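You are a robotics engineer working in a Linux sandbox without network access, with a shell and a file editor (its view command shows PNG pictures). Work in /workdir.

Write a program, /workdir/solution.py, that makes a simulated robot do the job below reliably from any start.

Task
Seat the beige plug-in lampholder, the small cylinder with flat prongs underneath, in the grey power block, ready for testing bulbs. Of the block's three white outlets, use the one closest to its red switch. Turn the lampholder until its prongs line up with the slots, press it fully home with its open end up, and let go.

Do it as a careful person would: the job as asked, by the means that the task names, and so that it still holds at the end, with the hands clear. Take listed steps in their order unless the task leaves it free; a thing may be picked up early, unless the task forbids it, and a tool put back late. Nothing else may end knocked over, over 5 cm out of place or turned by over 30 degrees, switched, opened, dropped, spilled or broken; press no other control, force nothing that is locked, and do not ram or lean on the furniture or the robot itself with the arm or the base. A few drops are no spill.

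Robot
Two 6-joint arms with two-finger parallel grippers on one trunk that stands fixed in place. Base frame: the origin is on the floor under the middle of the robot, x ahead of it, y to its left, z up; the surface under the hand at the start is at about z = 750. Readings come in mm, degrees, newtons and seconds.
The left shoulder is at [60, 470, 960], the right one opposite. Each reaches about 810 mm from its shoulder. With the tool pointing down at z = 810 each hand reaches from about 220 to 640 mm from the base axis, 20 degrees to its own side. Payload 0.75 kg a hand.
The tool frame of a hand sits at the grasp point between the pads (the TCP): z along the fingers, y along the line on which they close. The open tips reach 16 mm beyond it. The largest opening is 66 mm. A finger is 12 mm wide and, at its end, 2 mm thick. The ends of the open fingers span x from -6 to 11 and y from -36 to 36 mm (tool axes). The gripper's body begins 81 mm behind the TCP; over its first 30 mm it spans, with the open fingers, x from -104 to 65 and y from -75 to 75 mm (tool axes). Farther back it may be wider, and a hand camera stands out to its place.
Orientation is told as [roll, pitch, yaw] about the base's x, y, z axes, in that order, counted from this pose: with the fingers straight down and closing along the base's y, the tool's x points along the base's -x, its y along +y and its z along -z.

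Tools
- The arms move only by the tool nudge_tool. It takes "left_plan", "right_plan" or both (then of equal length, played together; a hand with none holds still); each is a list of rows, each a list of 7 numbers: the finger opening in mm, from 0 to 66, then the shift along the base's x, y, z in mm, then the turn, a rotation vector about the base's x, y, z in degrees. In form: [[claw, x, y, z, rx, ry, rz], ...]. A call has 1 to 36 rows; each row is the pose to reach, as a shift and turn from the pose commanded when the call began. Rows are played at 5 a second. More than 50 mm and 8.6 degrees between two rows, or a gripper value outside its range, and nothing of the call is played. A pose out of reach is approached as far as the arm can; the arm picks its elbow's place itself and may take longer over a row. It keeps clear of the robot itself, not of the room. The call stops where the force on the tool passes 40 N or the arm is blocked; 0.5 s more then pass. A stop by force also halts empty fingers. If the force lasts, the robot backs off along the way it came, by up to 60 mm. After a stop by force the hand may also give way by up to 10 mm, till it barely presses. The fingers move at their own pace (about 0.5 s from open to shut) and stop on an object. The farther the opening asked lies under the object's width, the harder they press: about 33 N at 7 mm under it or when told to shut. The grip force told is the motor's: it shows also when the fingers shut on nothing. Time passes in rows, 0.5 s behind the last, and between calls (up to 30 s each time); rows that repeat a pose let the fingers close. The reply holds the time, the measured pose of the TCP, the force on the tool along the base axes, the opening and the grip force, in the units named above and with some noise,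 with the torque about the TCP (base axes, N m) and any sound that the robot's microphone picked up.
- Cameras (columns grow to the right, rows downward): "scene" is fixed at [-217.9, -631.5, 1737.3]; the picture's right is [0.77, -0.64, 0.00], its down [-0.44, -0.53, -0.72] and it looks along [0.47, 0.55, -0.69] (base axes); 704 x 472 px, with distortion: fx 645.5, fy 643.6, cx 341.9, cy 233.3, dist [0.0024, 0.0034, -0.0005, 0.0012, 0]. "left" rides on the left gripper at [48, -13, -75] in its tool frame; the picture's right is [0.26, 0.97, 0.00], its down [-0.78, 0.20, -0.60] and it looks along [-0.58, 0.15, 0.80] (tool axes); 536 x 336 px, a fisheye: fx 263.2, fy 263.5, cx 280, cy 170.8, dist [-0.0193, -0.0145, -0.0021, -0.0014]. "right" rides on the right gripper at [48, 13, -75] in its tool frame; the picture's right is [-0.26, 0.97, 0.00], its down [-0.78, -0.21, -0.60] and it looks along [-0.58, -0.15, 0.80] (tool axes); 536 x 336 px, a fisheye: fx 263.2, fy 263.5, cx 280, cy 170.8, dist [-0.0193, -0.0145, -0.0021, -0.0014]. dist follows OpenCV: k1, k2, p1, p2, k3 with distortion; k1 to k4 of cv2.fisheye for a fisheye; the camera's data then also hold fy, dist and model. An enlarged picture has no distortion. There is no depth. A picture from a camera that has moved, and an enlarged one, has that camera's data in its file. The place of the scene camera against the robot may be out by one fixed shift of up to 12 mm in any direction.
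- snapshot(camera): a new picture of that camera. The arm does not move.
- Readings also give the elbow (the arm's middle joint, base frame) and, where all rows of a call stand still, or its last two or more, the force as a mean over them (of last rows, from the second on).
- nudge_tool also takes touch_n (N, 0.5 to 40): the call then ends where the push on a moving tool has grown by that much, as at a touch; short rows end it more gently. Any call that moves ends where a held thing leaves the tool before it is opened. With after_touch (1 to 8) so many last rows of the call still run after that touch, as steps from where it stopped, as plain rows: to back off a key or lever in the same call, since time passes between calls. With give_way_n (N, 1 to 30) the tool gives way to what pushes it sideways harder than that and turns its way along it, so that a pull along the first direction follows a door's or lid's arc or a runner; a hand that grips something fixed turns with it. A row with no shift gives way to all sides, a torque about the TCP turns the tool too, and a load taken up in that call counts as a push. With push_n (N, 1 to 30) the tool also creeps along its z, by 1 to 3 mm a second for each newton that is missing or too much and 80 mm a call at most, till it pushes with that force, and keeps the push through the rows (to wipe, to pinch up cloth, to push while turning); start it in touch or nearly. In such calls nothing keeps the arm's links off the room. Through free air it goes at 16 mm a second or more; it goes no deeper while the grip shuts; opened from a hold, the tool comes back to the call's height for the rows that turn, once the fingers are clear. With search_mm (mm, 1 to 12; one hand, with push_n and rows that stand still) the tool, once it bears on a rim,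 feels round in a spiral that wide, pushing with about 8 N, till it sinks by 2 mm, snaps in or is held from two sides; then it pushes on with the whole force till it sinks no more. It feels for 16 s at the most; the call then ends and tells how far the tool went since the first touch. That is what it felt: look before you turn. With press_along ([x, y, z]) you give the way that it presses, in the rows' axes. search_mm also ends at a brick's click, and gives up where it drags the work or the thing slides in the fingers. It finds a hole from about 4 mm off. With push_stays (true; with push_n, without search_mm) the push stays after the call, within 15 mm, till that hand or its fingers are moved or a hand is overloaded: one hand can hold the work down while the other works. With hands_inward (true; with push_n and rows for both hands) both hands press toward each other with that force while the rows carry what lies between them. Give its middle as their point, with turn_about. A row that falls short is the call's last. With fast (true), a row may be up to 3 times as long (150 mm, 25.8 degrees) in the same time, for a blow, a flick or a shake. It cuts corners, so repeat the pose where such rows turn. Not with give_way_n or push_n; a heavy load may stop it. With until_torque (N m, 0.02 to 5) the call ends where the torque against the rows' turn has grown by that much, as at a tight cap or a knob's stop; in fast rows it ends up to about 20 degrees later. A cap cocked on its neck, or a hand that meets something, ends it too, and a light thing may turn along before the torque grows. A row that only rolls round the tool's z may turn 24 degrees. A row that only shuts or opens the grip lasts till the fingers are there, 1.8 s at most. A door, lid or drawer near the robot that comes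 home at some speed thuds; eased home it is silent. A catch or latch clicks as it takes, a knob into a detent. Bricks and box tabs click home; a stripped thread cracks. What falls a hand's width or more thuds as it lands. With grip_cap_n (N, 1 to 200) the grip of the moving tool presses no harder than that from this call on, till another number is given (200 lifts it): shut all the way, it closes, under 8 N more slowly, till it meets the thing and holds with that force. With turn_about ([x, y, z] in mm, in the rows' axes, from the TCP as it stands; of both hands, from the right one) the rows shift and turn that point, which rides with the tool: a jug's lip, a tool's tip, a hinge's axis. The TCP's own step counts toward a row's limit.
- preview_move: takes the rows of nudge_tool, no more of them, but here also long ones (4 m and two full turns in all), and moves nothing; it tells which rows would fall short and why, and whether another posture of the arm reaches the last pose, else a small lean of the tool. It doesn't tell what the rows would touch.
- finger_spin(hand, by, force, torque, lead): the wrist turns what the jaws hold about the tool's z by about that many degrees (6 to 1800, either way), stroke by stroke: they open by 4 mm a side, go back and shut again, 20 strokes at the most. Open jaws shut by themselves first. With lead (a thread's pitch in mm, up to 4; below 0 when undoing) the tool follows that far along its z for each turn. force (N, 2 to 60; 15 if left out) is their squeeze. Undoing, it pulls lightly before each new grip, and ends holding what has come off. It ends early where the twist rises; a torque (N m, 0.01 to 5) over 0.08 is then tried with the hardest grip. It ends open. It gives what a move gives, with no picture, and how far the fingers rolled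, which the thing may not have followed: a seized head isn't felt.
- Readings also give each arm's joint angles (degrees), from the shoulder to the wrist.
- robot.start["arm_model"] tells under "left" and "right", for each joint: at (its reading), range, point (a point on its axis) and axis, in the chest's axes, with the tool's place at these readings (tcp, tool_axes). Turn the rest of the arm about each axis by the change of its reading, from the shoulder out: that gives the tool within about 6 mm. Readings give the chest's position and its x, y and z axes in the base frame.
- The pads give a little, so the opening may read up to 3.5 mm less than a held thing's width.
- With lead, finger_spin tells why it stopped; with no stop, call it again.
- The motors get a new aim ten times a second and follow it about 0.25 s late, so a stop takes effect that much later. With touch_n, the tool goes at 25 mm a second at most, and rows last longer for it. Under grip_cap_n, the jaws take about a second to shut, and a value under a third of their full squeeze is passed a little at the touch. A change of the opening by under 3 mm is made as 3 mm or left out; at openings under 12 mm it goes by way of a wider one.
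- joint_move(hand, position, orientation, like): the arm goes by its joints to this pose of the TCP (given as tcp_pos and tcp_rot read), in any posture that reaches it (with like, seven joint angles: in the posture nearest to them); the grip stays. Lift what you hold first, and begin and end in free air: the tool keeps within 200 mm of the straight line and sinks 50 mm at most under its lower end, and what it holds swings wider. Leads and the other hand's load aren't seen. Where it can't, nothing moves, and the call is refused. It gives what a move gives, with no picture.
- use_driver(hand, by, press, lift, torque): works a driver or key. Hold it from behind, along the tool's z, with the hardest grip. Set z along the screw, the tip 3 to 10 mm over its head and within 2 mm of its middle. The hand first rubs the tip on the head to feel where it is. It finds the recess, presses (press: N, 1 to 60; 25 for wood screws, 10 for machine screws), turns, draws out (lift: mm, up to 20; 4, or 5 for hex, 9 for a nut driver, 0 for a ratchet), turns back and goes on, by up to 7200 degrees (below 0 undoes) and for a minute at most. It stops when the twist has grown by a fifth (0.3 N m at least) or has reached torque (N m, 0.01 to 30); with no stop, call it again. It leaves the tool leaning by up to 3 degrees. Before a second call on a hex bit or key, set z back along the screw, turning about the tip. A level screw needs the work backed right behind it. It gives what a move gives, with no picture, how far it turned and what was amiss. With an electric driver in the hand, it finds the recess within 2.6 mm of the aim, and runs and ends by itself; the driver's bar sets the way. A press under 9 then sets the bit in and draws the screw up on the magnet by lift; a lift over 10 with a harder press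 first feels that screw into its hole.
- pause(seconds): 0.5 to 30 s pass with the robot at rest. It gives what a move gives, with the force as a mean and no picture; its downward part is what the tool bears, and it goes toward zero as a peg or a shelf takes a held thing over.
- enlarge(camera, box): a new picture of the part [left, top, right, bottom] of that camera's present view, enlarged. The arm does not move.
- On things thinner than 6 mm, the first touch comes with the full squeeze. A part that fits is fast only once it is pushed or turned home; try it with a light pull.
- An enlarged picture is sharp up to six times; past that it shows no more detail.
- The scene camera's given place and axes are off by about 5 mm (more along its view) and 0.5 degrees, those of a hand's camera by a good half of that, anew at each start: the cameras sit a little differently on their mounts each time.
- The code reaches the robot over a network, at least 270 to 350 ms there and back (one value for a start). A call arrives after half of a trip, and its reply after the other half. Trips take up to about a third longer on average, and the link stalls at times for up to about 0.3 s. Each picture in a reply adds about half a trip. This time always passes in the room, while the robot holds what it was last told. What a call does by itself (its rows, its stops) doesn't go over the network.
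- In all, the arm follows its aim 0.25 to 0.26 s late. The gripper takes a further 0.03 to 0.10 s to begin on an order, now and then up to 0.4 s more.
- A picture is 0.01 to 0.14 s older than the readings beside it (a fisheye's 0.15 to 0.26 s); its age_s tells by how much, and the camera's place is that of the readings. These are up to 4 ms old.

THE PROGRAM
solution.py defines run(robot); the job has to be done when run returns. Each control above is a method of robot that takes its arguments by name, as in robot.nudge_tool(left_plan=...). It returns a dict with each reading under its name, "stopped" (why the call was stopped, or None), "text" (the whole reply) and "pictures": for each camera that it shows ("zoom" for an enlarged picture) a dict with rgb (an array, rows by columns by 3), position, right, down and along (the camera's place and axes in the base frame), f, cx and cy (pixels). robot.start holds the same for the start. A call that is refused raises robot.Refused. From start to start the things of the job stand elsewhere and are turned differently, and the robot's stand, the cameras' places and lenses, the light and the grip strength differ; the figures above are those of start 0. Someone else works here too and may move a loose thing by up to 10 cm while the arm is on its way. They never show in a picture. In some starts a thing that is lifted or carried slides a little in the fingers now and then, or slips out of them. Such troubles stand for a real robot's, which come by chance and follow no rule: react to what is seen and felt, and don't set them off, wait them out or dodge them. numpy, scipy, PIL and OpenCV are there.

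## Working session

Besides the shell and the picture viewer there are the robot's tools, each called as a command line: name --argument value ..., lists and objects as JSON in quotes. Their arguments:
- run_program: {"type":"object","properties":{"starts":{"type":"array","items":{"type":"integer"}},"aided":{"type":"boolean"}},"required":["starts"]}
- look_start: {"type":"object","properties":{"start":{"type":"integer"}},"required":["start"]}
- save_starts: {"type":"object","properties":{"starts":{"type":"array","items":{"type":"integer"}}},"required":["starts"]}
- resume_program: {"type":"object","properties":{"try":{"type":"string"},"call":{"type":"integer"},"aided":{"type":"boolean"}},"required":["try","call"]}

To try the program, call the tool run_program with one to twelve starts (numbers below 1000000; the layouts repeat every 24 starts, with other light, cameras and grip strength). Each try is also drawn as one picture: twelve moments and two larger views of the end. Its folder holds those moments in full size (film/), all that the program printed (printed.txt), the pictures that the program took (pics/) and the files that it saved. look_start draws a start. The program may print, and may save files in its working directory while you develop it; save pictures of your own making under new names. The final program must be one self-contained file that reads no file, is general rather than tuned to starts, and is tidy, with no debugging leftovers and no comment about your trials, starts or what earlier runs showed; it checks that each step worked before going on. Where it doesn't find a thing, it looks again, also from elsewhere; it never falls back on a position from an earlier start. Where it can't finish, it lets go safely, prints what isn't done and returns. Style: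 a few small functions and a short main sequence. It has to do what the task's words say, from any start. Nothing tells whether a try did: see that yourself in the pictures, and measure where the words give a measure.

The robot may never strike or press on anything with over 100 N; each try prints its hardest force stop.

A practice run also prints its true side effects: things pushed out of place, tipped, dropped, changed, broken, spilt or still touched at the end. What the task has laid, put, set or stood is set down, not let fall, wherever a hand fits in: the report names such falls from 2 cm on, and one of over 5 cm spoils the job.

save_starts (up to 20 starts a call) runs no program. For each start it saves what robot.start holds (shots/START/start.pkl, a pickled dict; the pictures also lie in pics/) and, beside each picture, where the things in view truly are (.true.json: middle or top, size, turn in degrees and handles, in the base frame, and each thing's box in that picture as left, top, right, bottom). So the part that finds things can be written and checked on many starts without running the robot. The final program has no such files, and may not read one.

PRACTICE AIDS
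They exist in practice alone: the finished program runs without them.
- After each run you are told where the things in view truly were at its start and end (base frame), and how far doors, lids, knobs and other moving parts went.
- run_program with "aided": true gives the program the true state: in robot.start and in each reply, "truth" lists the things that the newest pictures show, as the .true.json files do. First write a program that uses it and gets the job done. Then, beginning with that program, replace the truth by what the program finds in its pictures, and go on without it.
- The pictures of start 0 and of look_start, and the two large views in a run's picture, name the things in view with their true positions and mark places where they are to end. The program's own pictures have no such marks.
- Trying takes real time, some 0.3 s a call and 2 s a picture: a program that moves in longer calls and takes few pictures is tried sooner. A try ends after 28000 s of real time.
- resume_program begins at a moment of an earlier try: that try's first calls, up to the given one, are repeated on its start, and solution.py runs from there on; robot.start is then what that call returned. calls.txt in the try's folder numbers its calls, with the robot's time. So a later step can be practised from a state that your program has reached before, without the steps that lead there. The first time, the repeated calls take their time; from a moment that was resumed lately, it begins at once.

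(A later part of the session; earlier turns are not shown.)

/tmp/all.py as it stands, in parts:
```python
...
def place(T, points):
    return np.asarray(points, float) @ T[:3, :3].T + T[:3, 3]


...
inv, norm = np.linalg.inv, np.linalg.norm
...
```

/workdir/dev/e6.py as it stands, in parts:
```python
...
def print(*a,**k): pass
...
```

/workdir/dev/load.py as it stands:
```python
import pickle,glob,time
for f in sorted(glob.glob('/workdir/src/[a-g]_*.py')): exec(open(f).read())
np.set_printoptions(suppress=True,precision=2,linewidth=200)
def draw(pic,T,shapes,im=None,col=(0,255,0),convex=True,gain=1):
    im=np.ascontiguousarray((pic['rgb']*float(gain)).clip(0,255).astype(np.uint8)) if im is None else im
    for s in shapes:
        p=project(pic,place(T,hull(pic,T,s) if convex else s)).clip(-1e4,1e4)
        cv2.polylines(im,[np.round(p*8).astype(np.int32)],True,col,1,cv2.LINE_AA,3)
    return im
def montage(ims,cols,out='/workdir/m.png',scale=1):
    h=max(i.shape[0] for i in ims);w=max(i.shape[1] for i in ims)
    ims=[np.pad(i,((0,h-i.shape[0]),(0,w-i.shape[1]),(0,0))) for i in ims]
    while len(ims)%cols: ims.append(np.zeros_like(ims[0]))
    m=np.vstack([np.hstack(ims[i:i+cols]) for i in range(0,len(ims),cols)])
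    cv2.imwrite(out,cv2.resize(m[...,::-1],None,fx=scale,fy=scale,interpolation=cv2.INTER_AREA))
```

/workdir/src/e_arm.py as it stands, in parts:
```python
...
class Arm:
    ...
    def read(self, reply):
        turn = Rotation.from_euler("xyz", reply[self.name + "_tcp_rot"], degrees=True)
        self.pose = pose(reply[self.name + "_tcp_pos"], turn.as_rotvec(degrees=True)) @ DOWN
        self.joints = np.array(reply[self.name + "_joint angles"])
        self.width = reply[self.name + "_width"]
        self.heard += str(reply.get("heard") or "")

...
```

```bash
cd /workdir && cat src/e_arm.py src/f_plan.py
```

```text
# ---------------------------------------------------------------- arms

OPEN, AJAR, NARROW, SHUT = 66.0, 49.0, 14.0, 0.0
EMPTY = 25.0        # shut fingers that come closer than this hold nothing
# How far (degrees) each joint's aim has to lead it, turning backward and forward.
LEADS = np.array([(-0.2, -2.4, 0, -0.75, -0.25, -0.3, -0.3), (0.2, -0.2, 0, 0.15, 0.3, 0.2, 0.3)])
STIFFNESS = np.array([43, 265, np.inf, 227, 45, 37, 20])    # of the joints, N m per radian
GRIP = np.array([0, 0, 28.0])       # where the lampholder is held, in its own frame
ON_TOP = np.array([6, 0, 11.5])     # where its open end is when the fingertips bear on it, in the tool's frame
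# The gripper's shape in the tool's frame: fingers shut on the lampholder, tips ajar, and the rest.
FINGERS = [np.vstack([corners((-7, 17 * side, 16), (11, 21 * side, 16)),
                      corners((-15, 17 * side, -50), (27, 56 * side, -50))]) for side in (-1, 1)]
FINGERTIPS = corners((-6, -AJAR / 2 - 3, 16), (11, AJAR / 2 + 3, 16))
GRIPPER = np.vstack([corners((-25, -50, -55), (36, 50, -50)), corners((-30, -70, -111), (30, 70, -75)),
                     corners((65, -22, -92), (65, 22, -72)), corners((-104, -24, -120), (-104, 24, -81)),
                     corners((-40, -40, -200), (40, 40, -200))])


class Setback(Exception):
    """A step did not work out and has to be begun anew."""


@contextlib.contextmanager
def setbacks_told(robot):
    """Print a setback, a refused call or a fit that has broken down, and go on."""
    try:
        yield
    except (Setback, robot.Refused, ValueError, cv2.error) as trouble:
        print("Setback:", trouble)


class Arm:
    """One arm with its gripper and camera.  It keeps track of the pose last commanded, of the
    lampholder's pose in the hand (held), of the sounds it heard and of the grasps that missed."""

    def __init__(self, robot, name):
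        self.robot, self.name, self.side = robot, name, 1 if name == "left" else -1
        model = robot.start["arm_model"][name]
        _, shoulder, _, elbow, _, wrist, _ = np.array(model["point"])
        self.shoulder = shoulder + robot.start["chest position"]
        self.links = norm(elbow - shoulder), norm(wrist - elbow), norm(model["tcp"] - wrist)
        self.bend = np.degrees(np.arccos((elbow - shoulder)[2] / self.links[0])) - model["at"][1]
        self.sign = np.sign(model["axis"][0][2])
        self.limits = np.array(model["range"], float)
        self.heard, self.missed = "", []
        self.read(robot.start)
        self.command, self.claw, self.held, self.leads = self.pose, OPEN, None, LEADS.copy()
        first = robot.start["pictures"][name]
        self.cast = colour_cast(first)
        self.lens = {key: first[key] for key in ("f", "fy", "cx", "cy", "dist", "model")}
        self.mount = inv(self.pose) @ camera_pose(first)
        self.picture_size = np.array(first["rgb"].shape[1::-1])

    def read(self, reply):
        turn = Rotation.from_euler("xyz", reply[self.name + "_tcp_rot"], degrees=True)
        self.pose = pose(reply[self.name + "_tcp_pos"], turn.as_rotvec(degrees=True)) @ DOWN
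        self.joints = np.array(reply[self.name + "_joint angles"])
        self.width = reply[self.name + "_width"]
        self.heard += str(reply.get("heard") or "")

    def tool_pose(self, q):
        upper, fore, hand = self.links
        return (pose(self.shoulder, (0, 0, self.sign * q[0])) @ pose(turn=(0, q[1] + self.bend, 0))
                @ pose((0, 0, upper), (0, q[3] - self.bend - 90, 0)) @ pose((fore, 0, 0), (self.sign * q[4], 0, 0))
                @ pose(turn=(0, q[5], 0)) @ pose((hand, 0, 0), (self.sign * q[6], 0, 0)) @ pose(turn=(0, 90, 0)))

    def angles(self, T):
        """Joint angles for a tool pose; the elbow stays a little bent and the wrist never flips."""
        upper, fore, hand = self.links
        wrist = T[:3, 3] - hand * T[:3, 2] - self.shoulder
        span = min(norm(wrist), upper + fore - 6)
        swing = np.degrees(np.arctan2(wrist[1], wrist[0]))
        rise = np.arcsin(wrist[2] / norm(wrist)) + np.arccos((upper ** 2 + span ** 2 - fore ** 2) / (2 * upper * span))
        lift = 90 - np.degrees(rise) - self.bend
        elbow = 180 - np.degrees(np.arccos((upper ** 2 + fore ** 2 - span ** 2) / (2 * upper * fore))) + self.bend
        forearm = pose(turn=(0, 0, swing)) @ pose(turn=(0, lift + elbow - 90, 0))
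        m = (forearm.T @ T @ pose(turn=(0, -90, 0)))[:3, :3]
        roll, spin = np.degrees(np.arctan2((m[1, 0], m[0, 1]), (-m[2, 0], m[0, 2])))
        pitch = np.degrees(np.arccos(m[0, 0].clip(-1, 1)))
        return np.array([self.sign * swing, lift, 0, elbow, self.sign * roll, pitch, self.sign * spin])

    def margin(self, *poses):
        """How far (degrees) these tool poses keep from the joints' limits and from a straight elbow or wrist."""
        q = np.array([self.angles(T) for T in poses])
        room = np.delete(np.minimum(q - self.limits[:, 0], self.limits[:, 1] - q), 2, axis=1).min()
        jump = abs(np.diff(q, axis=0)).max(initial=0)
        return min(room - 4, q[:, 5].min() - 10, q[:, 3].min() - self.bend - 19, 90 - jump)

    def joint_move(self, q):
        goal = self.tool_pose(q)
        angles = Rotation.from_matrix((goal @ DOWN)[:3, :3]).as_euler("xyz", degrees=True)
        self.follow(goal, self.robot.joint_move(hand=self.name, position=goal[:3, 3].tolist(),
                                                orientation=angles.tolist(), like=q.tolist()))

    def travel(self, goal):
        """Swing to a pose by the joints; in stages, where the hand would dip or the whole swing is refused."""
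        def lowest(q):
            T = self.tool_pose(q)
            return min(T[2, 3] - 60, place(T, GRIPPER)[:, 2].min())
        end = self.angles(goal).clip(*self.limits.T)
        floor = min(lowest(self.joints), lowest(end))
        if min(map(lowest, np.linspace(self.joints, end, 12))) > floor - 20:
            with contextlib.suppress(self.robot.Refused):
                return self.joint_move(end)
        for q in np.linspace(self.joints, end, int(abs(end - self.joints).max() / 40) + 2)[1:-1]:
            while lowest(q) < floor + 10:
                q[1] -= 1
            self.joint_move(q)
        self.joint_move(end)

    def relaxed(self):
        """The command under which the hand stays where it is and presses on nothing."""
        return self.tool_pose(self.angles(self.pose) + self.leads.mean(0))

    def follow(self, command, reply, may_stop=False):
        """Take in the reply to a move."""
        self.read(reply)
        self.command = self.relaxed() if reply["stopped"] else command
        if reply["stopped"] and not may_stop:
            raise Setback(reply["stopped"])

    def play(self, poses, may_stop=False):
        """Command these tool poses in turn, each a row or, if it is far, a straight line of rows."""
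        rows = []
        for start, end in zip([self.command, *poses], [*poses, poses[-1]]):
            step = difference(start, end)
            parts = np.linspace(0, 1, int(max(norm(step[:3]) / 15, norm(step[3:]) / 5)) + 2)[1:]
            rows += [[self.claw, *difference(self.command, moved(start, step * part)).tolist()] for part in parts]
        self.follow(poses[-1], self.robot.nudge_tool(**{self.name + "_plan": rows}), may_stop)

    def grip(self, claw, held=None):
        self.claw, self.held = claw, held
        self.play([self.command] * 3)

    def reach(self, goal, tolerance=3.0, tries=3):
        """Move to a pose.  Each joint is first led by what its friction and sag take away, so the way is straight."""
        for _ in range(tries):
            error = difference(self.pose, goal)
            if max(norm(error[:3]), norm(error[3:])) < tolerance:
                break
            before, wanted = self.angles(self.pose), self.angles(goal)
            ways, moving = ((wanted > before).astype(int), np.arange(7)), abs(wanted - before) > 0.12
            lead = np.where(moving, self.leads[ways], self.angles(self.command) - before)
            self.play([self.tool_pose(before + lead), self.tool_pose(wanted + lead)])
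            self.leads[ways] += 0.4 * moving * np.clip(wanted - self.angles(self.pose), -0.6, 0.6)
            self.leads = self.leads.clip(LEADS - 1, LEADS + 1)

    def deflection(self, q, point, force):
        """How far (degrees) the soft joints give way when a point in the tool's frame exerts a force."""
        levers = [place(self.tool_pose(q + dq), point) - place(self.tool_pose(q), point) for dq in np.eye(7)]
        return np.degrees(np.degrees(levers) @ force / 1000 / STIFFNESS)

    def glide(self, stops, may_stop=False):
        """Pass through stops (tool pose, force that the grip exerts, rows to get there) in one call."""
        before, aim = self.angles(self.pose), self.angles(self.command)
        lead, poses = self.leads.mean(0), []
        for goal, force, rows in stops:
            wanted = self.angles(goal)
            lead = np.where(abs(wanted - before) > 0.05, self.leads[(wanted > before).astype(int), np.arange(7)], lead)
            lead[1] = self.leads[1, 1]      # the shoulder always bears down
            following = wanted + lead + self.deflection(wanted, place(self.held, GRIP), force)
            poses += [self.tool_pose(q) for q in np.linspace(aim, following, rows + 1)[1:]]
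            before, aim = wanted, following
        self.play(poses, may_stop)

    def view(self):
        """The camera's present place and lens, for working out where things will show."""
        T = self.pose @ self.mount
        return dict(self.lens, right=T[:3, 0], down=T[:3, 1], along=T[:3, 2], position=T[:3, 3])

    def snapshot(self):
        return self.robot.snapshot(camera=self.name)["pictures"][self.name]

    def enlarge(self, point, half_mm):
        """An enlarged picture of what lies within half_mm of a point."""
        view = self.view()
        half = int(np.clip(view["f"] * half_mm / norm(point - view["position"]), 45, self.picture_size.min() // 2))
        middle = np.clip(project(view, point), half, self.picture_size - half).astype(int)
        box = np.r_[middle - half, middle + half].tolist()
        return self.robot.enlarge(camera=self.name, box=box)["pictures"]["zoom"]


def camera_pose(pic):
    T = pose(pic["position"])
    T[:3, :3] = np.transpose([pic["right"], pic["down"], pic["along"]])
    return T


# ---------------------------------------------------------------- choosing the grasp

# Tool poses in the lampholder's frame, by the fingers' lean from its axis.  Square grasps are made with the tips.
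SIDE_GRASPS = {lean: leaning(GRIP - (4 if lean < 90 else 10, 0, 0), 0, lean) for lean in (53, 47, 60, 70, 90)}
END_GRASP = leaning((-24, 0, HEIGHT / 2), 0, 90) @ pose(turn=(0, 0, 90))    # for when it lies along a wall
APPROACH = ((7, 0, -101), (12, 0, -53), (7, 0, -22), (0, 0, 0))     # from the grasp, in tool axes
STAND = np.array([(-500, -1000, 0), (177, 1000, TABLE_Z + 85)])
BLOCK = np.array([[(-31, -200, -40), (31, 135, 0)], [(-18, -190, 0), (18, -30, 12)]])


def raised(T, height):
    return pose((0, 0, height)) @ T


def box_distance(points, box):
    outside = np.maximum(box[0] - points, points - box[1])
    return (norm(np.maximum(outside, 0), axis=1) + np.minimum(outside.max(1), 0)).min()


def clearance(tool, block):
    """Room (mm) that the gripper has to spare toward table, block and the robot's stand."""
    body, tips = place(tool, GRIPPER), place(tool, FINGERTIPS)
    stand = box_distance(np.vstack([body, tips]), STAND)
    return min(body[:, 2].min() - TABLE_Z - 12, 4 * (tips[:, 2].min() - TABLE_Z + 2),
               stand, max(stand - 16, stand / 8),       # close to the stand only if need be
               *(box_distance(place(inv(block), body), box) for box in BLOCK),
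               *(box_distance(place(inv(block), tips), box) + 8 for box in BLOCK))


def ease(arm, poses, block):
    """How comfortably an arm passes these tool poses; under 0 it can't."""
    room = min(clearance(T, block) for T in poses)
    return min(room, arm.margin(*poses)) if room > 0 else room


def way_in(seat, held):
    """Tool poses from a close look at the outlet down to the seated lampholder."""
    return [raised(seat @ inv(held), height) for height in (38, 0)]


def seating(arm, held, block):
    """The ease of plugging in what is held so, and which way round (a turn about the axis)."""
    return max(((ease(arm, way_in(block @ turn, held), block), turn)
                for turn in (pose(), pose(turn=(0, 0, 180)))), key=lambda option: option[0])


def way_to(grasp, azimuth):
    """Tool poses, in the lampholder's frame, that lead to a grasp from one side."""
    return [pose(turn=(0, 0, azimuth)) @ grasp @ pose(shift) for shift in APPROACH]


def merit(arm, lamp, way, block, prongs_seen=True):
    """Under 0 for a grasp that can't be had, over 100 for one that also suits plugging in."""
    take = ease(arm, [lamp @ T for T in way], block)
    if any(norm(difference(lamp @ way[-1], T) / np.repeat((60, 30), 3)) < 1 for T in arm.missed):
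        take = min(take, 0.01)      # what has missed before is the last resort
    seat = seating(arm, inv(way[-1]), block)[0] if prongs_seen and take > 0 else take
    return 100 + min(take, seat, 20) + 0.05 * (take + seat) if min(take, seat) > 2 else min(take, 20)


def choose_grasp(arms, lamp, block, prongs_seen):
    """An arm and its way to the best grasp."""
    def options(grasp):
        for end, azimuth in itertools.product((pose(), END_FOR_END), range(0, 360, 5)):
            way = [end @ T for T in way_to(grasp, azimuth)]
            if (lamp @ way[-1])[2, 2] < -0.3 and clearance(lamp @ way[-1], block) > 0:
                yield from (((arm, way), merit(arm, lamp, way, block, prongs_seen)) for arm in arms)
    # Leaning fingers suit plugging in; upright ones can turn a lying lampholder farthest.
    roomy = [(choice, score - 0.4 * abs(lean - (53 if score > 100 else 90)))
             for lean, grasp in SIDE_GRASPS.items() for choice, score in options(grasp) if score > 2]
    possible = roomy or [(choice, score) for grasp in (END_GRASP, *SIDE_GRASPS.values())
                         for choice, score in options(grasp) if score > 0]
    if not possible:
        raise Setback("no arm can reach the lampholder")
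    return best_of(possible)[0]


def resting_place(arms, arm, block):
    """The tool pose that lays what is held before the block, so that a good grasp comes from above."""
    def worth(lamp):
        tool = lamp @ inv(arm.held)
        lay = ease(arm, [raised(tool, 60), tool], block)
        if lay <= 0:
            return lay
        way = way_to(SIDE_GRASPS[53], np.degrees(np.arctan2(-lamp[2, 1], -lamp[2, 0])))
        return min(lay, 8) + max(0, *(merit(other, lamp, way, block) for other in arms))
    spot = block[0, 3] - 115, 0, TABLE_Z + RADIUS
    options = [pose(spot, (0, 0, azimuth)) @ pose(turn=(0, -90, 0)) @ pose(np.negative(MIDDLE), (0, 0, roll))
               for azimuth in range(0, 360, 20) for roll in range(0, 360, 10)]
    return max(options, key=worth) @ inv(arm.held)
```

```bash
cd /workdir && cat src/g_task.py
```

```text
# ---------------------------------------------------------------- looking around

SAFE_Z = TABLE_Z + 165
WORK_AREA = grid(340, 2, (400, 20))[:, 45:-45] + (0, 0, TABLE_Z + 25)
# Which arm looks from where: TCP x and y, azimuth and lean of the fingers.
LOOKOUTS = ((1, 330, -80, 15, -15), (0, 290, 80, 0, -30), (0, 290, 40, -30, -10),
            (1, 290, -40, 45, -10), (1, 330, -120, 0, -30), (0, 330, 160, 0, -30))


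def draw_back(arm):
    """Draw the open fingers away from what lies between them."""
    arm.reach(moved(arm.pose, np.r_[-35 * arm.pose[:3, 2] + (0, 0, 12), 0, 0, 0]), tries=1)


def let_go(arm):
    """Ease the push, open the fingers a little if they grip, and draw them back."""
    arm.play([arm.relaxed()], may_stop=True)
    arm.grip(min(arm.width + 15, OPEN) if arm.width > arm.claw + 5 else arm.claw)
    draw_back(arm)


def back_off(arm):
    """Bring the hand up into free air."""
    if arm.pose[2, 3] < SAFE_Z - 30:
        if arm.held is None:
            draw_back(arm)
            arm.claw = OPEN
        arm.reach(raised(arm.pose, SAFE_Z - arm.pose[2, 3]), tries=1)


def park(arm):
    home = leaning((350, 330 * arm.side, 1030), -20 * arm.side, 0)
    if norm(difference(arm.pose, home)) > 25:
        back_off(arm)
        arm.travel(home)


def swing(arms, arm, goal):
    """Bring one hand through free air to above a pose, with the other one out of its way."""
    back_off(arm)
    park(arms[arm is arms[0]])
    arm.travel(raised(goal, max(SAFE_Z - goal[2, 3], 0)))


def lookouts(arms):
    """Yield an arm and its picture from one high viewpoint after another."""
    for index, x, y, azimuth, lean in LOOKOUTS:
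        swing(arms, arms[index], leaning((x, y, 1010), azimuth, lean))
        yield arms[index], arms[index].snapshot()


def level(T, height):
    """A pose as it must truly be if it rests on something level: axis vertical or flat."""
    axis = T[:3, 2] * ((0, 0, 1) if abs(T[2, 2]) > 0.7 else (1, 1, 0))
    turn = Rotation.align_vectors([axis], [T[:3, 2]])[0].as_rotvec(degrees=True)
    return moved(T, np.r_[0, 0, height - T[2, 3], turn])


def resting(lamp, block):
    """The lampholder's pose as it must truly be: on the table or the block, and before the robot's stand."""
    over_block = box_distance(place(inv(block) @ lamp, [MIDDLE]) * (1, 1, 0), BLOCK[0]) <= 0
    height = PRONG_LENGTH if lamp[2, 2] > 0.7 else HEIGHT if lamp[2, 2] < -0.7 else RADIUS
    lamp = level(lamp, (FACE_Z if over_block else TABLE_Z) + height)
    return pose((max(0, STAND[1, 0] - place(lamp, BODY)[:, 0].min()), 0, 0)) @ lamp


def find_block(arms):
    frames = [pose((480, 0, FACE_Z), (0, 0, turn)) for turn in range(0, 360, 6)]
    for arm, pic in lookouts(arms):
        block = see_block(pic, balanced(pic, arm.cast, 0.8), frames, 200)
        if block is not None:
            return level(block, FACE_Z)
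    raise Setback("the power block is nowhere to be seen")


def beige_spots(pic, cast):
    """Places over the table that show a lampholder's worth of beige, the likeliest first."""
    score = cv2.blur(np.nan_to_num(sample(beige(balanced(pic, cast, 1)), project(pic, WORK_AREA))), (15, 15))
    for _ in range(3):
        _, best, _, (column, row) = cv2.minMaxLoc(score)
        if best > 0.4:
            yield WORK_AREA[row, column]
        cv2.circle(score, (column, row), 30, 0, -1)


def find_lampholder(arms):
    """The lampholder's pose, and whether its prongs showed."""
    for arm, pic in lookouts(arms):
        for spot in beige_spots(pic, arm.cast):
            lamp, quality, prongs = see_resting(arm.enlarge(spot, 55), arm.cast, spot, 55)
            if quality > 0.5:
                return lamp, lamp[2, 2] < 0.7 and prongs > PLAIN
    raise Setback("the lampholder is nowhere to be seen")


# ---------------------------------------------------------------- taking the lampholder

def look_again(arm, lamp, reach):
    """The lampholder as it shows now within reach (mm) of its last pose."""
    middle = place(lamp, MIDDLE)
    seen, quality, _ = see_resting(arm.enlarge(middle, reach), arm.cast, middle, reach)
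    if quality < 0.4:
        raise Setback("the lampholder is no longer where it was")
    return seen


def spin_between(a, b):
    """Turn (degrees, within +-90) about the axis of pose a that brings its prongs to those of pose b."""
    x, y, _ = a[:3, :3].T @ b[:3, 0]
    return (np.degrees(np.arctan2(y, x)) + 90) % 180 - 90


def close_in(arm, lamp, block, way, stops):
    """Go to these stops of a way toward the lampholder, looking at each.

    Returns the last sight of it, and that pose without any turn about its axis (None if the way no longer suits)."""
    for stop in stops:
        arm.reach(lamp @ way[stop])
        seen = look_again(arm, lamp if stop else look_again(arm, lamp, 110), 50)
        if seen[:3, 2] @ lamp[:3, 2] < 0.85 or stop and norm(seen[:3, 3] - lamp[:3, 3]) > 20:
            return seen, None
        turn = Rotation.align_vectors([seen[:3, 2]], [lamp[:3, 2]])[0].as_rotvec(degrees=True)
        lamp = moved(lamp, np.r_[seen[:3, 3] - lamp[:3, 3], turn])
        if stop < 2 and ease(arm, [resting(lamp, block) @ T for T in way], block) < -4:
            return seen, None
    return seen, lamp


def see_near(arm, start):
    """A close picture, and in it the pose of the lampholder, which is known to within some mm."""
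    pic = arm.enlarge(start[:3, 3], 45)
    rgb = balanced(pic, arm.cast, 1.2)
    lamp, quality = best_of(fit_body(pic, rgb, [start], (8, 8, 8, 10, 10, 10), guide) for guide in (None, beige(rgb)))
    if quality < 0.3 or arm.claw == SHUT and arm.width < EMPTY:
        raise Setback("the lampholder does not show where it should be")
    return pic, lamp


def see_held(arm, end_known=True):
    """Measure anew how the lampholder sits in the hand; returns the picture."""
    pic, lamp = see_near(arm, arm.pose @ arm.held)
    rgb = balanced(pic, arm.cast, 1.2)
    if not end_known:
        lamp = fit_ends(pic, rgb, lamp, PLAIN)[0]
    lamp = lamp @ pose(turn=(0, 0, spin_between(lamp, fit_prongs(pic, rgb, lamp)[0])))
    arm.held = inv(arm.pose) @ fit_whole(pic, rgb, lamp)
    return pic


def lift(arm, lamp, grasp):
    """Shut the fingers on the lampholder, raise it and look at it."""
    arm.reach(grasp, 2)
    arm.grip(SHUT, inv(arm.pose) @ lamp)
    if arm.width < EMPTY:
        arm.missed.append(grasp)
        raise Setback("the fingers closed on nothing")
    arm.reach(raised(arm.pose, 55), tries=1)
    see_held(arm, end_known=False)


def take(arms, block):
    """Find and lift the lampholder; returns the arm that has it."""
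    seen, prongs_seen = find_lampholder(arms)
    for attempt in range(5):
        lamp = resting(seen, block)
        arm, way = choose_grasp(arms, lamp, block, prongs_seen)
        swing(arms, arm, lamp @ way[0])
        seen, lamp = close_in(arm, lamp, block, way, (0, 1))
        if lamp is not None and prongs_seen and (abs(spin_between(lamp, seen)) < 15 or attempt > 2):
            by_ends = abs(way[-1][2, 1]) > 0.5
            arm.claw = OPEN if lamp[2, 2] > 0.7 or by_ends else AJAR
            seen, lamp = close_in(arm, lamp, block, way, (2, 3))
            if lamp is not None:
                lift(arm, seen, lamp @ way[-1])
                return arm
        prongs_seen = True
    raise Setback("the lampholder keeps eluding the hand")


def set_down(arm):
    """Lower the lampholder in small steps until something bears it, and let go."""
    start = arm.pose
    for _ in range(30):
        height = arm.pose[2, 3]
        arm.glide([(raised(start, height - start[2, 3] - 7), (0, 0, -1), 3)])
        if arm.pose[2, 3] > height - 2:
            return let_go(arm)
    raise Setback("nothing was felt under the lampholder")


def lay_down(arms, arm, block):
    """Lay the lampholder on the table, to be taken anew."""
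    tool = resting_place(arms, arm, block)
    swing(arms, arm, tool)
    arm.reach(raised(tool, 55))
    arm.reach(raised(tool, 30), tries=1)
    set_down(arm)


# ---------------------------------------------------------------- plugging in

def hidden(arm, pic, lamp, grow):
    """Mask of what the lampholder and the fingers hide."""
    return cover(pic, lamp, BODY, *PRONGS, grow=grow) | cover(pic, arm.pose, *FINGERS, grow=grow)


def around(arm, pic, lamp):
    """A picture with the lampholder and the fingers blanked out."""
    rgb = balanced(pic, arm.cast, 0.8)
    rgb[hidden(arm, pic, lamp, 4)] = np.nan
    return rgb


def see_both(arm, block):
    """Measure the hovering lampholder and the block in one close picture; returns the block's pose."""
    pic = see_held(arm)
    block = refit_block(pic, around(arm, pic, arm.pose @ arm.held), block)
    if block is None:
        raise Setback("the outlet does not show under the lampholder")
    return block


def see_plugged(arm, block, lamp):
    """Measure anew where the block is and the lampholder on it; too little shows to tell their turns.

    Returns both poses and the gap (mm) between them."""
    pic, seen = see_near(arm, lamp)
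    block = fit_block(pic, around(arm, pic, seen), block, (4, 4, 4, 0.1, 0.1, 0.1), (4, 3, 2, 1))[0]
    foot, eye = place(inv(block), [seen[:3, 3], pic["position"]])
    sight = foot - eye      # distance along the line of sight is the least certain: take it from the outlet
    gap = foot[2] - sight[2] * (foot[:2] @ sight[:2]) / (sight[:2] @ sight[:2])
    if gap < -3 or norm(foot[:2]) > 15:
        raise Setback("the lampholder is not on its outlet")
    lamp = pose(place(seen, GRIP) - place(lamp, GRIP)) @ lamp
    if arm.held is not None:
        arm.held = inv(arm.pose) @ lamp
    return block, lamp, gap


def viewpoints(arm, block):
    """Tool poses near the one for plugging in, those first that best show both the outlets and the switch."""
    pic, tool = arm.snapshot(), block @ inv(arm.held)
    rows, columns = np.indices(pic["rgb"].shape[:2])
    sharp = (np.hypot(rows - pic["cy"], columns - pic["cx"]) < 0.9 * pic["f"]) & (rows > 15)
    free = (sharp & ~hidden(arm, pic, arm.pose @ arm.held, 15)).astype(np.float32)
    landmarks = [PLATE + (0, y, 0) for y in (*OUTLETS_Y, RESET[1], SWITCH[1])]

    def shown(view):
        points = place(arm.pose @ inv(view) @ block, landmarks)
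        sizes = np.nansum(sample(free, project(pic, points)) / norm(points - pic["position"], axis=2), 1)
        return sizes[:3].sum() * sizes[3:].sum()
    views = [pose(shift) @ tool for shift in grid(120, 20).reshape(-1, 3) + (0, 0, 51)]
    return sorted((view for view in views if ease(arm, [view, tool], block) > 0), key=shown, reverse=True)


def carry_to_outlet(arms, arm, block):
    """Make sure of the outlet from the posture for plugging in; returns the block as seen from there."""
    for view in viewpoints(arm, block)[:9:3]:
        swing(arms, arm, view)
        arm.reach(view)
        see_held(arm)
        pic = arm.snapshot()
        tilts = itertools.product(range(-6, 7, 3), range(-6, 7, 3), (-6, 0, 6))
        frames = [pose(pic["position"], tilt) @ pose(np.negative(pic["position"])) @ block for tilt in tilts]
        seen = see_block(pic, around(arm, pic, arm.pose @ arm.held), frames, 50)
        if seen is not None:
            arm.reach(way_in(seen, arm.held)[0])
            return see_both(arm, seen)
    raise Setback("the outlet is not where it was expected")


def tips_at(arm, block, position, tilt=0):
    """The tool pose that puts the prongs' tips at a position over the outlet, tilted along the slots."""
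    return block @ pose(position, (0, tilt, 0)) @ inv(arm.held @ TIPS)


def slide_in(arm, block):
    """Slide the tilted prongs lightly across the slots till their low corners catch, then along till they drop in."""
    outward = np.r_[np.sign((block[:3, 3] - arm.shoulder) @ block[:3, :2]), 1]
    tilt = 6 * outward[0]
    for start, touch in ((-2, 0.8), (-3, 1.0), (-2, 1.3), (-1, 1.0), (-3, 1.6), (-2, 0.6)):
        for y, z in ((-8, 11), (-5, 4)):
            arm.reach(tips_at(arm, block, outward * (start, y, z), tilt), 1, 1)
            block = see_both(arm, block)
        stops = (((start, -3, 0), (0, 0, -1), 4), ((start, 3, 0), (0, 0.5, -1), 10),
                 ((3, 0, 0), (0.7, 0.25, -1), 10), ((0, 0, -3), (0, 0, -3.5), 4))
        arm.glide([(tips_at(arm, block, outward * position, tilt), block[:3, :3] @ (outward * force) * touch, rows)
                   for position, force, rows in stops])
        block, _, gap = see_plugged(arm, block, arm.pose @ arm.held)
        if gap < PRONG_LENGTH - 1.8:
            return block
        arm.reach(raised(arm.pose, 15))
    raise Setback("the prongs do not find the slots")


def push(arm, block, force, most):
    """Push harder and harder, steering the lampholder upright, until it has snapped home or the most is reached.

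    Returns block and lampholder as last seen, and the gap between them."""
    sideways, home = np.zeros(2), False
    while True:
        goal = tips_at(arm, block, (0, 0, (inv(block) @ arm.pose @ arm.held @ TIPS)[2, 3] - 1.5))
        arm.glide([(goal, block[:3, :3] @ np.r_[sideways, -force], 4)], may_stop=True)
        block, lamp, gap = see_plugged(arm, block, arm.pose @ arm.held)
        if home or force >= most:
            return block, lamp, gap
        home = "snap" in arm.heard and gap < 1.2 and force > 20     # then one more push settles it
        lean = place(inv(block) @ lamp, GRIP)[:2]
        sideways = np.clip(sideways - 1.1 * lean * min(force / 12, 1), -14, 14)
        force += 3 if force < 18 or norm(lean) < 1.5 else 1.5


def insert(arms, arm, block):
    """Get the prongs well into their slots; returns block, lampholder and gap as that arm sees them."""
    block, lamp, gap = push(arm, slide_in(arm, carry_to_outlet(arms, arm, block)), 3, 12)
    if gap > PRONG_LENGTH - 7:
        raise Setback("the prongs do not sink into the slots")
    return block, lamp, gap


def bear_on_top(arm, lamp, held):
    """Set the fingertips, leaning as in a grasp, on the lampholder's open end, where they cannot slide down."""
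    tool = lamp @ inv(pose((ON_TOP - place(held, (0, 0, HEIGHT))) * (1, 0, 1)) @ held)
    arm.reach(raised(tool, 14), 1)
    arm.grip(NARROW)
    arm.reach(tool, 1, 2)
    arm.held = inv(arm.pose) @ lamp


def press_home(arm, block, lamp, gap):
    """Press the lampholder home by the grip, let go and look; while a gap shows, press from the top."""
    held = arm.held
    with setbacks_told(arm.robot):
        block, lamp, gap = push(arm, block, 15, 33)
    with setbacks_told(arm.robot):
        let_go(arm)
        block, lamp, gap = see_plugged(arm, block, raised(block, gap))
        if gap < 0.9 and "snap" in arm.heard:
            return
    for allowed in (0.9, 1.2, 1.5):
        with setbacks_told(arm.robot):
            bear_on_top(arm, lamp, held)
            block, lamp, gap = push(arm, block, 6, 33)
        with setbacks_told(arm.robot):
            let_go(arm)
        if gap < allowed:
            return
    raise Setback("the lampholder does not show fully home")


# ---------------------------------------------------------------- the job

def holder(arms):
    """The arm that still has the lampholder, if any; a hand that has lost it is opened."""
    for arm in arms:
        if arm.held is not None and arm.width < EMPTY:
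            arm.grip(OPEN)
    return next((arm for arm in arms if arm.held is not None), None)


def plug_in(robot, arms):
    """Fetch the lampholder and seat it.  Begin anew after each setback, with a fresh grasp if need be."""
    block, misses = None, 0
    for tries_left in reversed(range(12)):
        with setbacks_told(robot):
            arm = holder(arms)
            if arm is None and tries_left > 1:
                block, misses = find_block(arms), 0
                arm = take(arms, block)
            if arm is None:
                break
            room, turn = seating(arm, arm.held, block)
            arm.held = arm.held @ turn
            if room > 0 and misses < 2 and tries_left > 1:
                misses += 1
                return press_home(arm, *insert(arms, arm, block))
            lay_down(arms, arm, block)
        if any("snap" in arm.heard for arm in arms):
            raise Setback("the lampholder has snapped into the outlet, but was not seen to be fully home")
    raise Setback("the lampholder is not seated in the outlet")


def run(robot):
    arms = [Arm(robot, "left"), Arm(robot, "right")]
    try:
        plug_in(robot, arms)
        print("The lampholder is plugged in.")
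    except Setback as trouble:
        print("Not done:", trouble)
    for arm in 2 * arms:        # the second round only moves a hand that was stopped in the first
        with setbacks_told(robot):
            if arm.held is not None:
                set_down(arm)
            back_off(arm)
```

```bash
cd /workdir && cat dev/evplug.py; echo -----; cat dev/evplug2.py; echo ----; cat dev/e_top2.py; echo ----; cat dev/e_push.py; echo ----; cat dev/dbg.py; echo; cat mk.sh d.sh f.sh s.sh; grep CHECKPOINT runs/056*/verbose.txt
```

```text
import sys,os
exec(open('/workdir/dev/load.py').read())
from multiprocessing import Pool
cv2.setNumThreads(1)
CUBE=np.array(list(itertools.product((0,-1,1),repeat=3)))
class A: pass
def run1(d):
    out=[];cur=None;k=0
    for e in pickle.load(open(d+'/log.pkl','rb')):
        if e[0]=='move':
            o=e[4];h=e[1];cur=pose(o[h+'_tcp_pos'],Rotation.from_euler('xyz',o[h+'_tcp_rot'],degrees=True).as_rotvec(degrees=True))@DOWN;w=o[h+'_width']
        if not(e[0]=='fit_block' and e[1][2]=='see_plugged'): continue
        k+=1
        if w>30 and w<38 and k%3!=1: continue
        pic,start,_,cast,lamp=e[1];T=e[2][0]
        a=A();a.pose=cur;a.cast=cast;rgb=balanced(pic,cast,1.2)
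        l0=lamp if lamp is not None else raised(T,1)
        seen,q=best_of(fit_body(pic, rgb, [l0], (8, 8, 8, 10, 10, 10), g) for g in (None, beige(rgb)))
        im=around(a,pic,seen);t=time.time()
        fits=[]
        for s in 3*CUBE:
            R,n=fit_block(pic,im,pose(s)@start,(4,4,4,.1,.1,.1),(4,3,2,1));fits.append((R,n,*agreement(pic,im,R)))
        out.append(dict(run=os.path.basename(d),k=k-1,w=w,start=start,T=T,ag=agreement(pic,im,T),fits=fits,seen=seen,eye=np.array(pic['position']),truth=e[3],t=time.time()-t))
    return out
if __name__=='__main__':
    ds=sorted(glob.glob('/workdir/runs/05[03456]*')+glob.glob('/workdir/runs/04[3567]*'))
    pickle.dump(sum(Pool(2).map(run1,ds,1),[]),open('/workdir/res_plug.pkl','wb'))
-----
exec(open('/workdir/dev/load.py').read())
R=pickle.load(open('/workdir/res_plug.pkl','rb'));print(len(R),np.mean([r['t'] for r in R]))
ag=[]
for r in R:
    b=max(r['fits'],key=lambda f:f[2]-f[3]+.3*f[1]-2*norm(f[0][:3,3]-r['start'][:3,3]));f0=r['fits'][0]
    d=b[0][:3,3]-r['T'][:3,3];ag.append((b[2],b[3],r['w']))
    if norm(d)>1 or b[3]*3>b[2] or b[2]<15: print(r['run'],r['k'],'w%.0f'%r['w'],'single',*f0[1:],'multi',*b[1:],d.round(1))
ag=np.array(ag)
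for lo,hi in((0,20),(30,38),(38,70)):
    m=(ag[:,2]>lo)&(ag[:,2]<hi);print(lo,m.sum(),np.percentile(ag[m,0],(0,5,50)),np.percentile(ag[m,1]/ag[m,0],(50,95,100)))
----


def run(robot):
    """The grip's push is cut short, so that the press from the top has to do the job."""
    arms, arm, block = restore(robot)
    block, lamp, gap = push(arm, block, 3, 12)
    real = push
    calls = []
    def weak(arm, block, force, most):
        calls.append(1)
        return real(arm, block, force, 15 if len(calls) == 1 else most)
    globals()['push'] = weak
    try:
        press_home(arm, block, lamp, gap)
        print('home', len(calls))
    except Setback as e:
        print('Not done', e)
    for a in arms:
        if a.held is not None: let_go(a)
        back_off(a)
----


def run(robot):
    arms, arm, block = restore(robot)
    block, lamp, gap = push(arm, block, 3, 12)
    try:
        press_home(arm, block, lamp, gap)
        print('home')
    except Setback as e:
        print('Not done', e)
    for a in arms:
        if a.held is not None: let_go(a)
        back_off(a)
----


# ---- development only
import pickle, traceback
np.set_printoptions(suppress=True, precision=1, linewidth=200)
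CALLS=[0];LOG=[];TRUTH={};VERB=open('verbose.txt','w')
def say(*a): print(*a,file=VERB,flush=True)
class Proxy:
    def __init__(s,r): s._r=r;s.start=r.start;s.Refused=r.Refused
    def __getattr__(s,n):
        f=getattr(s._r,n)
        def g(**k):
            CALLS[0]+=1
            try: o=f(**k)
            except s._r.Refused as e: say('   ',CALLS[0],'REFUSED',n,np.round(k.get('like',0)),e);raise
            for t in o.get('truth') or []: TRUTH[t['name']]=t
            if 'time' in o:
                h=k.get('hand') or ('left' if 'left_plan' in k else 'right')
                last=k.get(h+'_plan',[None])[-1]
                say('   ',CALLS[0],n[:5],h[0],o['time'],'step',None if last is None else np.round(last,1),{a:b for a,b in k.items() if 'plan' not in a and a not in('hand','like','orientation','position')} or '','->',o[h+'_tcp_pos'],o[h+'_tcp_rot'],'q',[round(a) for a in o[h+'_joint angles']],'F',o[h+'_contact_force'],'w',o[h+'_width'],o['stopped'] or '','HEARD '+o['heard'] if o.get('heard') else '')
                LOG.append(('move',h,n,k,{a:b for a,b in o.items() if a not in('pictures',)}))
            elif n=='snapshot': LOG.append(('snapshot',o['pictures'][k['camera']],lamp_truth()))
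            return o
        return g
def lamp_truth():
    t=TRUTH.get('plug-in lampholder');return t and (t['centre'],t['yaw'],t['tilt'])
def short(x):
    if isinstance(x,np.ndarray) and x.shape==(4,4): return f"[{x[:3,3]} z{np.round(x[:3,2]*100)} yaw{np.degrees(np.arctan2(x[1,1],x[0,1])):.0f}]"
    if isinstance(x,(tuple,list)): return ' '.join(short(y) for y in x)
    if isinstance(x,Arm): return x.name
    if isinstance(x,dict): return 'pic'
    if isinstance(x,(float,np.floating)): return f'{x:.2f}'
    return str(x)
def trace(name,keep=False):
    f=globals()[name]
    def g(*a,**k):
        before=a[0].held if name=='see_held' else None
        try: r=f(*a,**k)
        except Setback as e: say(name,'SETBACK',e);raise
        shown={'choose_grasp':lambda:(r[0],a[1]@r[1][-1],a[3],'take',ease(r[0],[a[1]@T for T in r[1]],a[2]),'seat',_seating(r[0],inv(r[1][-1]),a[2])[0]),'see_held':lambda:(r,a[0].held)}.get(name,lambda:r)()
        say(name,short(shown),*(('truth',lamp_truth()) if keep else ()))
        if keep: LOG.append((name,[x for x in a if isinstance(x,(dict,tuple,int)) or isinstance(x,np.ndarray) and x.size<20]+([before,a[0].cast] if name=='see_held' else []),shown,lamp_truth()))
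        return r
    globals()[name]=g
_seating=seating
for n in ['see_resting','see_held']: trace(n,True)
for n in ['find_block','find_lampholder','choose_grasp','take','lay_down','insert','carry_to_outlet','slide_in','press_home']: trace(n)
PICS=[]
_enl=Arm.enlarge
def enl(arm,*a):
    p=_enl(arm,*a);PICS.append(p);return p
Arm.enlarge=enl
def keepblock(name):
    f=globals()[name]
    def g(*a):
        r=f(*a);T=r[0] if isinstance(r,tuple) else r
        pic=a[0] if name=='see_block' else PICS[-1]
        if T is not None: LOG.append(('fit_block',[pic,a[1] if name!='see_block' else T]+([name,a[0].cast,None if a[0].held is None else a[0].pose@a[0].held] if name!='see_block' else [name,a[1]]),(T,0),lamp_truth()))
        say('fit_block',name,short(T));return r
    globals()[name]=g
for n in ['see_both','see_plugged','see_block']: keepblock(n)
_see_both=see_both;_plugged=see_plugged;_fit_body=fit_body
def see_both(arm,block):
    block=_see_both(arm,block);r=inv(block)@arm.pose@arm.held@TIPS
    say('REL tips',r[:3,3],'rot',difference(pose(),r)[3:],'lag',np.delete(arm.angles(arm.command)-arm.angles(arm.pose),2),lamp_truth())
    return block
def see_plugged(arm,block,lamp):
    block,lamp,d=_plugged(arm,block,lamp)
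    say('DEPTH %.1f'%(PRONG_LENGTH-d),'off',place(inv(block)@lamp,GRIP)[:2],'grip',place(inv(arm.pose)@lamp,GRIP),lamp_truth());return block,lamp,d
ARMS=[]
_init=Arm.__init__
def init(s,*a): _init(s,*a);ARMS.append(s)
Arm.__init__=init
def checkpoint(arm,block,name):
    say('CHECKPOINT',name,CALLS[0])
    pickle.dump(([{k:v for k,v in a.__dict__.items() if k!='robot'} for a in ARMS],ARMS.index(arm),block),open(name+'.pkl','wb'))
def restore(robot):
    import base64
    ds,i,block=pickle.loads(base64.b64decode(STATES[0]))
    for d in ds:
        a=Arm.__new__(Arm);a.missed=[];a.__dict__.update(d);a.robot=robot;ARMS.append(a)
    return ARMS,ARMS[i],block
_slide=slide_in
def slide_in(arm,block):
    block=_slide(arm,block);checkpoint(arm,block,'slid');return block
_run=run
def run(robot):
    try: _run(Proxy(robot))
    except Exception: print(traceback.format_exc()[-700:]);say(traceback.format_exc())
    finally: pickle.dump(LOG,open('log.pkl','wb'))

#!/bin/bash
# mk.sh experiment.py [checkpoint.pkl]
cd /workdir; cat src/*.py $1 dev/dbg.py > solution.py
if [ -n "$2" ]; then echo "STATES=['$(base64 -w0 $2)']" >> solution.py; fi
python3 -c "import ast;ast.parse(open('solution.py').read())"
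#!/bin/bash
# pushes: force reading, depth, offset, grip point, truth
awk '/^slide_in \[/{f=1} f' /workdir/runs/$1/verbose.txt | grep 'nudge\|^DEPTH' | sed 's/.*nudge.* F \[/F[/; s/\.0\([],]\)/\1/g; s/   */ /g; s/in row.*/ /; s/\[ /[/g; s/DEPTH//' | awk '/^F/{l=$0;next} {print l,$0}' | cut -c1-150
#!/bin/bash
grep '^force\|nudge\|^DEPTH' /workdir/runs/$1/verbose.txt | sed 's/.*nudge.* F \[/F[/; s/\.0\([],]\)/\1/g; s/   */ /g; s/in row.*/ /; s/\[ /[/g; s/DEPTH//; s/force//' | awk '/^F/{l=$0;next} /off/{print f,l,$0;next} {f=$0}' | cut -c1-170
#!/bin/bash
# one-line story per run
for d in /workdir/runs/$1; do echo -n "$(basename $d): "; awk '
/^choose_grasp (left|right)/{printf "g(%s) ",substr($2,1,1)}
/^take (left|right)/{printf "TAKEN "}
/^lay_down None/{printf "LAID "}
/^REL/{r++}
/^slide_in \[/{printf "slid(%d) ",r;r=0;n=0}
/^DEPTH/{n++}
/HEARD/{sub(/.*HEARD /,"");printf "%s@%d ",$0,n+1}
/^(take|insert|press_home|lay_down|find_block) SETBACK/{sub(/ SETBACK/,":");printf "{%s} ",substr($0,1,60)}
/^press_home None/{printf "HOME(%d) ",n}
/Error/{printf "%s ",$0}
END{print ""}' $d/verbose.txt; done
runs/056_start120/verbose.txt:CHECKPOINT slid 98
runs/056_start121/verbose.txt:CHECKPOINT slid 42
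runs/056_start123/verbose.txt:CHECKPOINT slid 44
runs/056_start128/verbose.txt:CHECKPOINT slid 56
runs/056_start129/verbose.txt:CHECKPOINT slid 59
runs/056_start132/verbose.txt:CHECKPOINT slid 43
```

```bash
cd /workdir && cat > dev/evplug3.py <<'EOF'
exec(open('/workdir/dev/load.py').read())
R=pickle.load(open('/workdir/res_plug.pkl','rb'));print(len(R))
def gapof(block,seen,eye):
    foot, eye = place(inv(block), [seen[:3, 3], eye]);sight=foot-eye
    return foot[2] - sight[2] * (foot[:2] @ sight[:2]) / (sight[:2] @ sight[:2])
for pen in (2,3,4,6):
    errs=[];n=0
    for r in R:
        b=max(r['fits'],key=lambda f:f[2]-f[3]+.3*f[1]-pen*norm(f[0][:3,3]-r['start'][:3,3]));f0=r['fits'][0]
        d=b[0][:3,3]-f0[0][:3,3]
        g0,g1=gapof(f0[0],r['seen'],r['eye']),gapof(b[0],r['seen'],r['eye'])
        tz=r['truth'][0][2]-802.25 if r['truth'] else np.nan
        errs.append((g0-tz,g1-tz,norm(d),r['w'],b[3]/max(b[2],1),b[2]))
        if pen==3 and (norm(d)>1 or b[3]>.6*b[2]): print(r['run'],r['k'],'w%.0f'%r['w'],'single',*f0[1:],'multi',*b[1:],d.round(1),'gap %.1f %.1f true %.1f'%(g0,g1,tz))
    e=np.array(errs);print('pen',pen,'moved>1',(e[:,2]>1).sum(),'rms',np.sqrt(np.nanmean(e[:,:2]**2,0)).round(2),'bias',np.nanmean(e[:,:2],0).round(2),'max',np.nanmax(abs(e[:,:2]),0).round(1))
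EOF
python3 dev/evplug3.py
```

```text
216
pen 2 moved>1 57 rms [0.9  1.11] bias [-0.06 -0.08] max [5.4 7.1]
043_start50 9 w34 single 142 33 3 multi 156 32 3 [ 0.5  1.2 -0.4] gap 1.9 1.9 true 1.8
046_start22 6 w14 single 75 12 3 multi 83 12 3 [-0.   1.2  0.3] gap 5.0 5.6 true 5.8
046_start22 7 w14 single 113 30 8 multi 87 37 1 [-0.   1.9  0.4] gap 4.3 5.1 true 4.8
046_start22 8 w14 single 107 27 8 multi 90 31 1 [ 0.1  1.2 -0.3] gap 4.4 5.4 true 4.8
046_start22 10 w14 single 110 27 10 multi 93 32 6 [-0.1  2.   0.6] gap 3.2 3.9 true 3.8
046_start22 11 w14 single 108 26 12 multi 86 33 4 [ 0.1  1.1 -0.3] gap 3.1 4.1 true 3.8
046_start22 12 w14 single 115 27 10 multi 101 33 4 [ 0.2  1.1 -0.3] gap 3.1 4.1 true 3.8
046_start22 13 w14 single 112 26 11 multi 101 34 3 [0.  1.7 0.3] gap 2.5 3.3 true 2.8
047_start64 16 w14 single 141 36 1 multi 166 36 1 [ 2.6  1.4 -1.9] gap 1.1 1.0 true 0.8
050_start101 10 w49 single 217 52 6 multi 198 62 1 [-1.3  1.3  0.5] gap 1.3 1.5 true 1.8
050_start105 9 w34 single 118 26 7 multi 143 27 6 [ 0.4  1.7 -1. ] gap 4.6 4.7 true 4.8
050_start105 12 w34 single 83 14 0 multi 92 16 0 [ 1.   0.7 -1.2] gap 0.8 1.5 true 0.8
050_start107 6 w34 single 120 53 10 multi 138 50 13 [-0.3  0.8  0.7] gap 5.6 5.2 true 5.8
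050_start107 9 w34 single 121 52 13 multi 141 52 12 [-0.9  1.3  1.2] gap 5.4 4.9 true 4.8
050_start107 12 w34 single 151 51 10 multi 142 53 9 [ 0.4 -0.7 -0.6] gap 4.4 4.7 true 3.8
053_start101 9 w14 single 101 20 0 multi 128 23 0 [-1.   0.8  1.3] gap 1.2 0.6 true 0.8
053_start101 10 w14 single 69 3 0 multi 73 4 0 [ 0.8 -0.7 -0.6] gap 1.3 1.2 true 0.8
054_start101 6 w14 single 197 28 3 multi 187 33 2 [-0.8  1.3  0.5] gap 0.1 0.3 true 0.8
054_start101 7 w14 single 186 27 3 multi 181 34 2 [-0.9  1.3  0.5] gap -0.0 0.2 true 0.8
055_start107 6 w14 single 143 40 7 multi 124 46 0 [-0.4  2.2  0.8] gap 4.6 5.1 true 4.8
056_start120 9 w14 single 105 38 7 multi 100 41 0 [-0.1  1.4  0.1] gap 3.9 4.7 true 4.8
056_start120 10 w14 single 90 23 12 multi 84 32 4 [-0.1  1.4  0.1] gap 3.7 4.5 true 3.8
056_start120 11 w14 single 98 27 10 multi 87 32 6 [-0.1  1.6  0.3] gap 3.3 4.0 true 3.8
056_start120 13 w14 single 109 28 12 multi 93 33 6 [-0.2  1.7  0.3] gap 2.3 3.1 true 3.8
056_start120 14 w14 single 104 27 11 multi 96 34 5 [-0.   1.3 -0. ] gap 2.4 3.3 true 3.8
056_start120 16 w14 single 108 28 7 multi 93 36 2 [-0.1  1.5  0.1] gap 1.5 2.3 true 1.8
056_start129 13 w14 single 39 21 24 multi 77 32 2 [ 3.  -0.5 -0. ] gap 0.8 0.4 true 0.8
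056_start129 14 w14 single 49 22 23 multi 83 32 2 [ 3.4 -0.1  0.5] gap 1.1 0.3 true 0.8
056_start129 15 w12 single 60 22 24 multi 74 32 5 [ 5.8 -1.  -0. ] gap 1.6 0.6 true 0.8
056_start129 16 w13 single 47 16 34 multi 48 31 11 [ 6.  -1.3 -1.6] gap 1.8 2.2 true 1.8
056_start129 17 w13 single 43 16 37 multi 54 27 13 [ 6.1 -0.7 -1.1] gap 2.5 2.7 true 2.8
056_start129 18 w12 single 47 17 36 multi 56 30 11 [ 6.  -0.4 -0.8] gap 2.9 3.0 true 2.8
056_start129 19 w13 single 50 16 39 multi 63 39 5 [ 6.9 -2.3 -2.3] gap 2.9 3.3 true 2.8
056_start129 20 w13 single 50 16 39 multi 59 31 12 [ 5.9 -0.5 -0.9] gap 3.2 3.3 true 2.8
056_start129 21 w13 single 48 15 40 multi 55 31 12 [ 5.9 -0.1 -0.6] gap 3.1 3.2 true 3.8
056_start129 22 w13 single 47 15 41 multi 58 31 12 [5.2 0.9 0.1] gap 3.2 3.3 true 3.8
056_start129 23 w13 single 54 15 41 multi 89 31 14 [ 5.8 -2.  -1. ] gap 3.4 2.7 true 3.8
056_start129 24 w14 single 43 13 30 multi 50 15 27 [ 0.5  0.9 -0.4] gap 4.8 5.7 true 3.8
056_start129 25 w14 single 58 13 31 multi 48 25 13 [ 8.2 -0.4 -0.5] gap 4.6 4.3 true 3.8
056_start129 26 w14 single 54 12 36 multi 44 25 13 [5.3 1.9 3.1] gap 4.1 1.7 true 3.8
056_start129 27 w14 single 56 15 38 multi 47 23 19 [5.3 1.9 3. ] gap 4.2 1.9 true 3.8
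056_start129 28 w13 single 55 15 41 multi 44 21 32 [2.4 2.2 0.9] gap 4.0 4.2 true 3.8
056_start129 29 w13 single 59 14 42 multi 46 20 34 [2.3 2.1 0.7] gap 3.8 4.1 true 3.8
056_start129 30 w12 single 65 14 42 multi 74 29 13 [ 7.2 -1.1  0.1] gap 2.6 1.1 true 3.8
056_start129 31 w13 single 63 14 43 multi 79 31 13 [ 7.5 -1.5 -0.2] gap 3.9 2.6 true 3.8
056_start129 32 w13 single 69 14 43 multi 86 34 11 [ 7.4 -1.5 -0.2] gap 2.1 0.7 true 4.8
056_start129 33 w13 single 65 14 44 multi 98 36 8 [ 7.8 -2.3 -0.9] gap 2.2 1.0 true 4.8
056_start129 34 w13 single 65 14 46 multi 90 37 10 [ 7.9 -2.2 -0.8] gap 3.4 2.3 true 5.8
056_start129 35 w13 single 65 14 48 multi 62 35 10 [5.4 0.8 1.6] gap 2.3 0.7 true 5.8
056_start129 36 w13 single 74 14 48 multi 82 37 16 [4.4 2.7 3.1] gap 0.9 -1.0 true 5.8
056_start129 37 w13 single 84 14 49 multi 69 36 15 [5.  1.6 2.3] gap 1.4 -0.4 true 6.8
056_start132 9 w34 single 123 22 5 multi 118 23 5 [-0.5 -1.4  0.7] gap 3.7 3.7 true 2.8
056_start132 12 w34 single 102 12 0 multi 95 17 0 [ 0.3 -1.3 -0.2] gap 0.8 1.4 true -0.2
pen 3 moved>1 53 rms [0.9  1.12] bias [-0.06 -0.08] max [5.4 7.1]
pen 4 moved>1 46 rms [0.9  1.13] bias [-0.06 -0.09] max [5.4 7.1]
pen 6 moved>1 38 rms [0.9  1.13] bias [-0.06 -0.09] max [5.4 7.1]
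```

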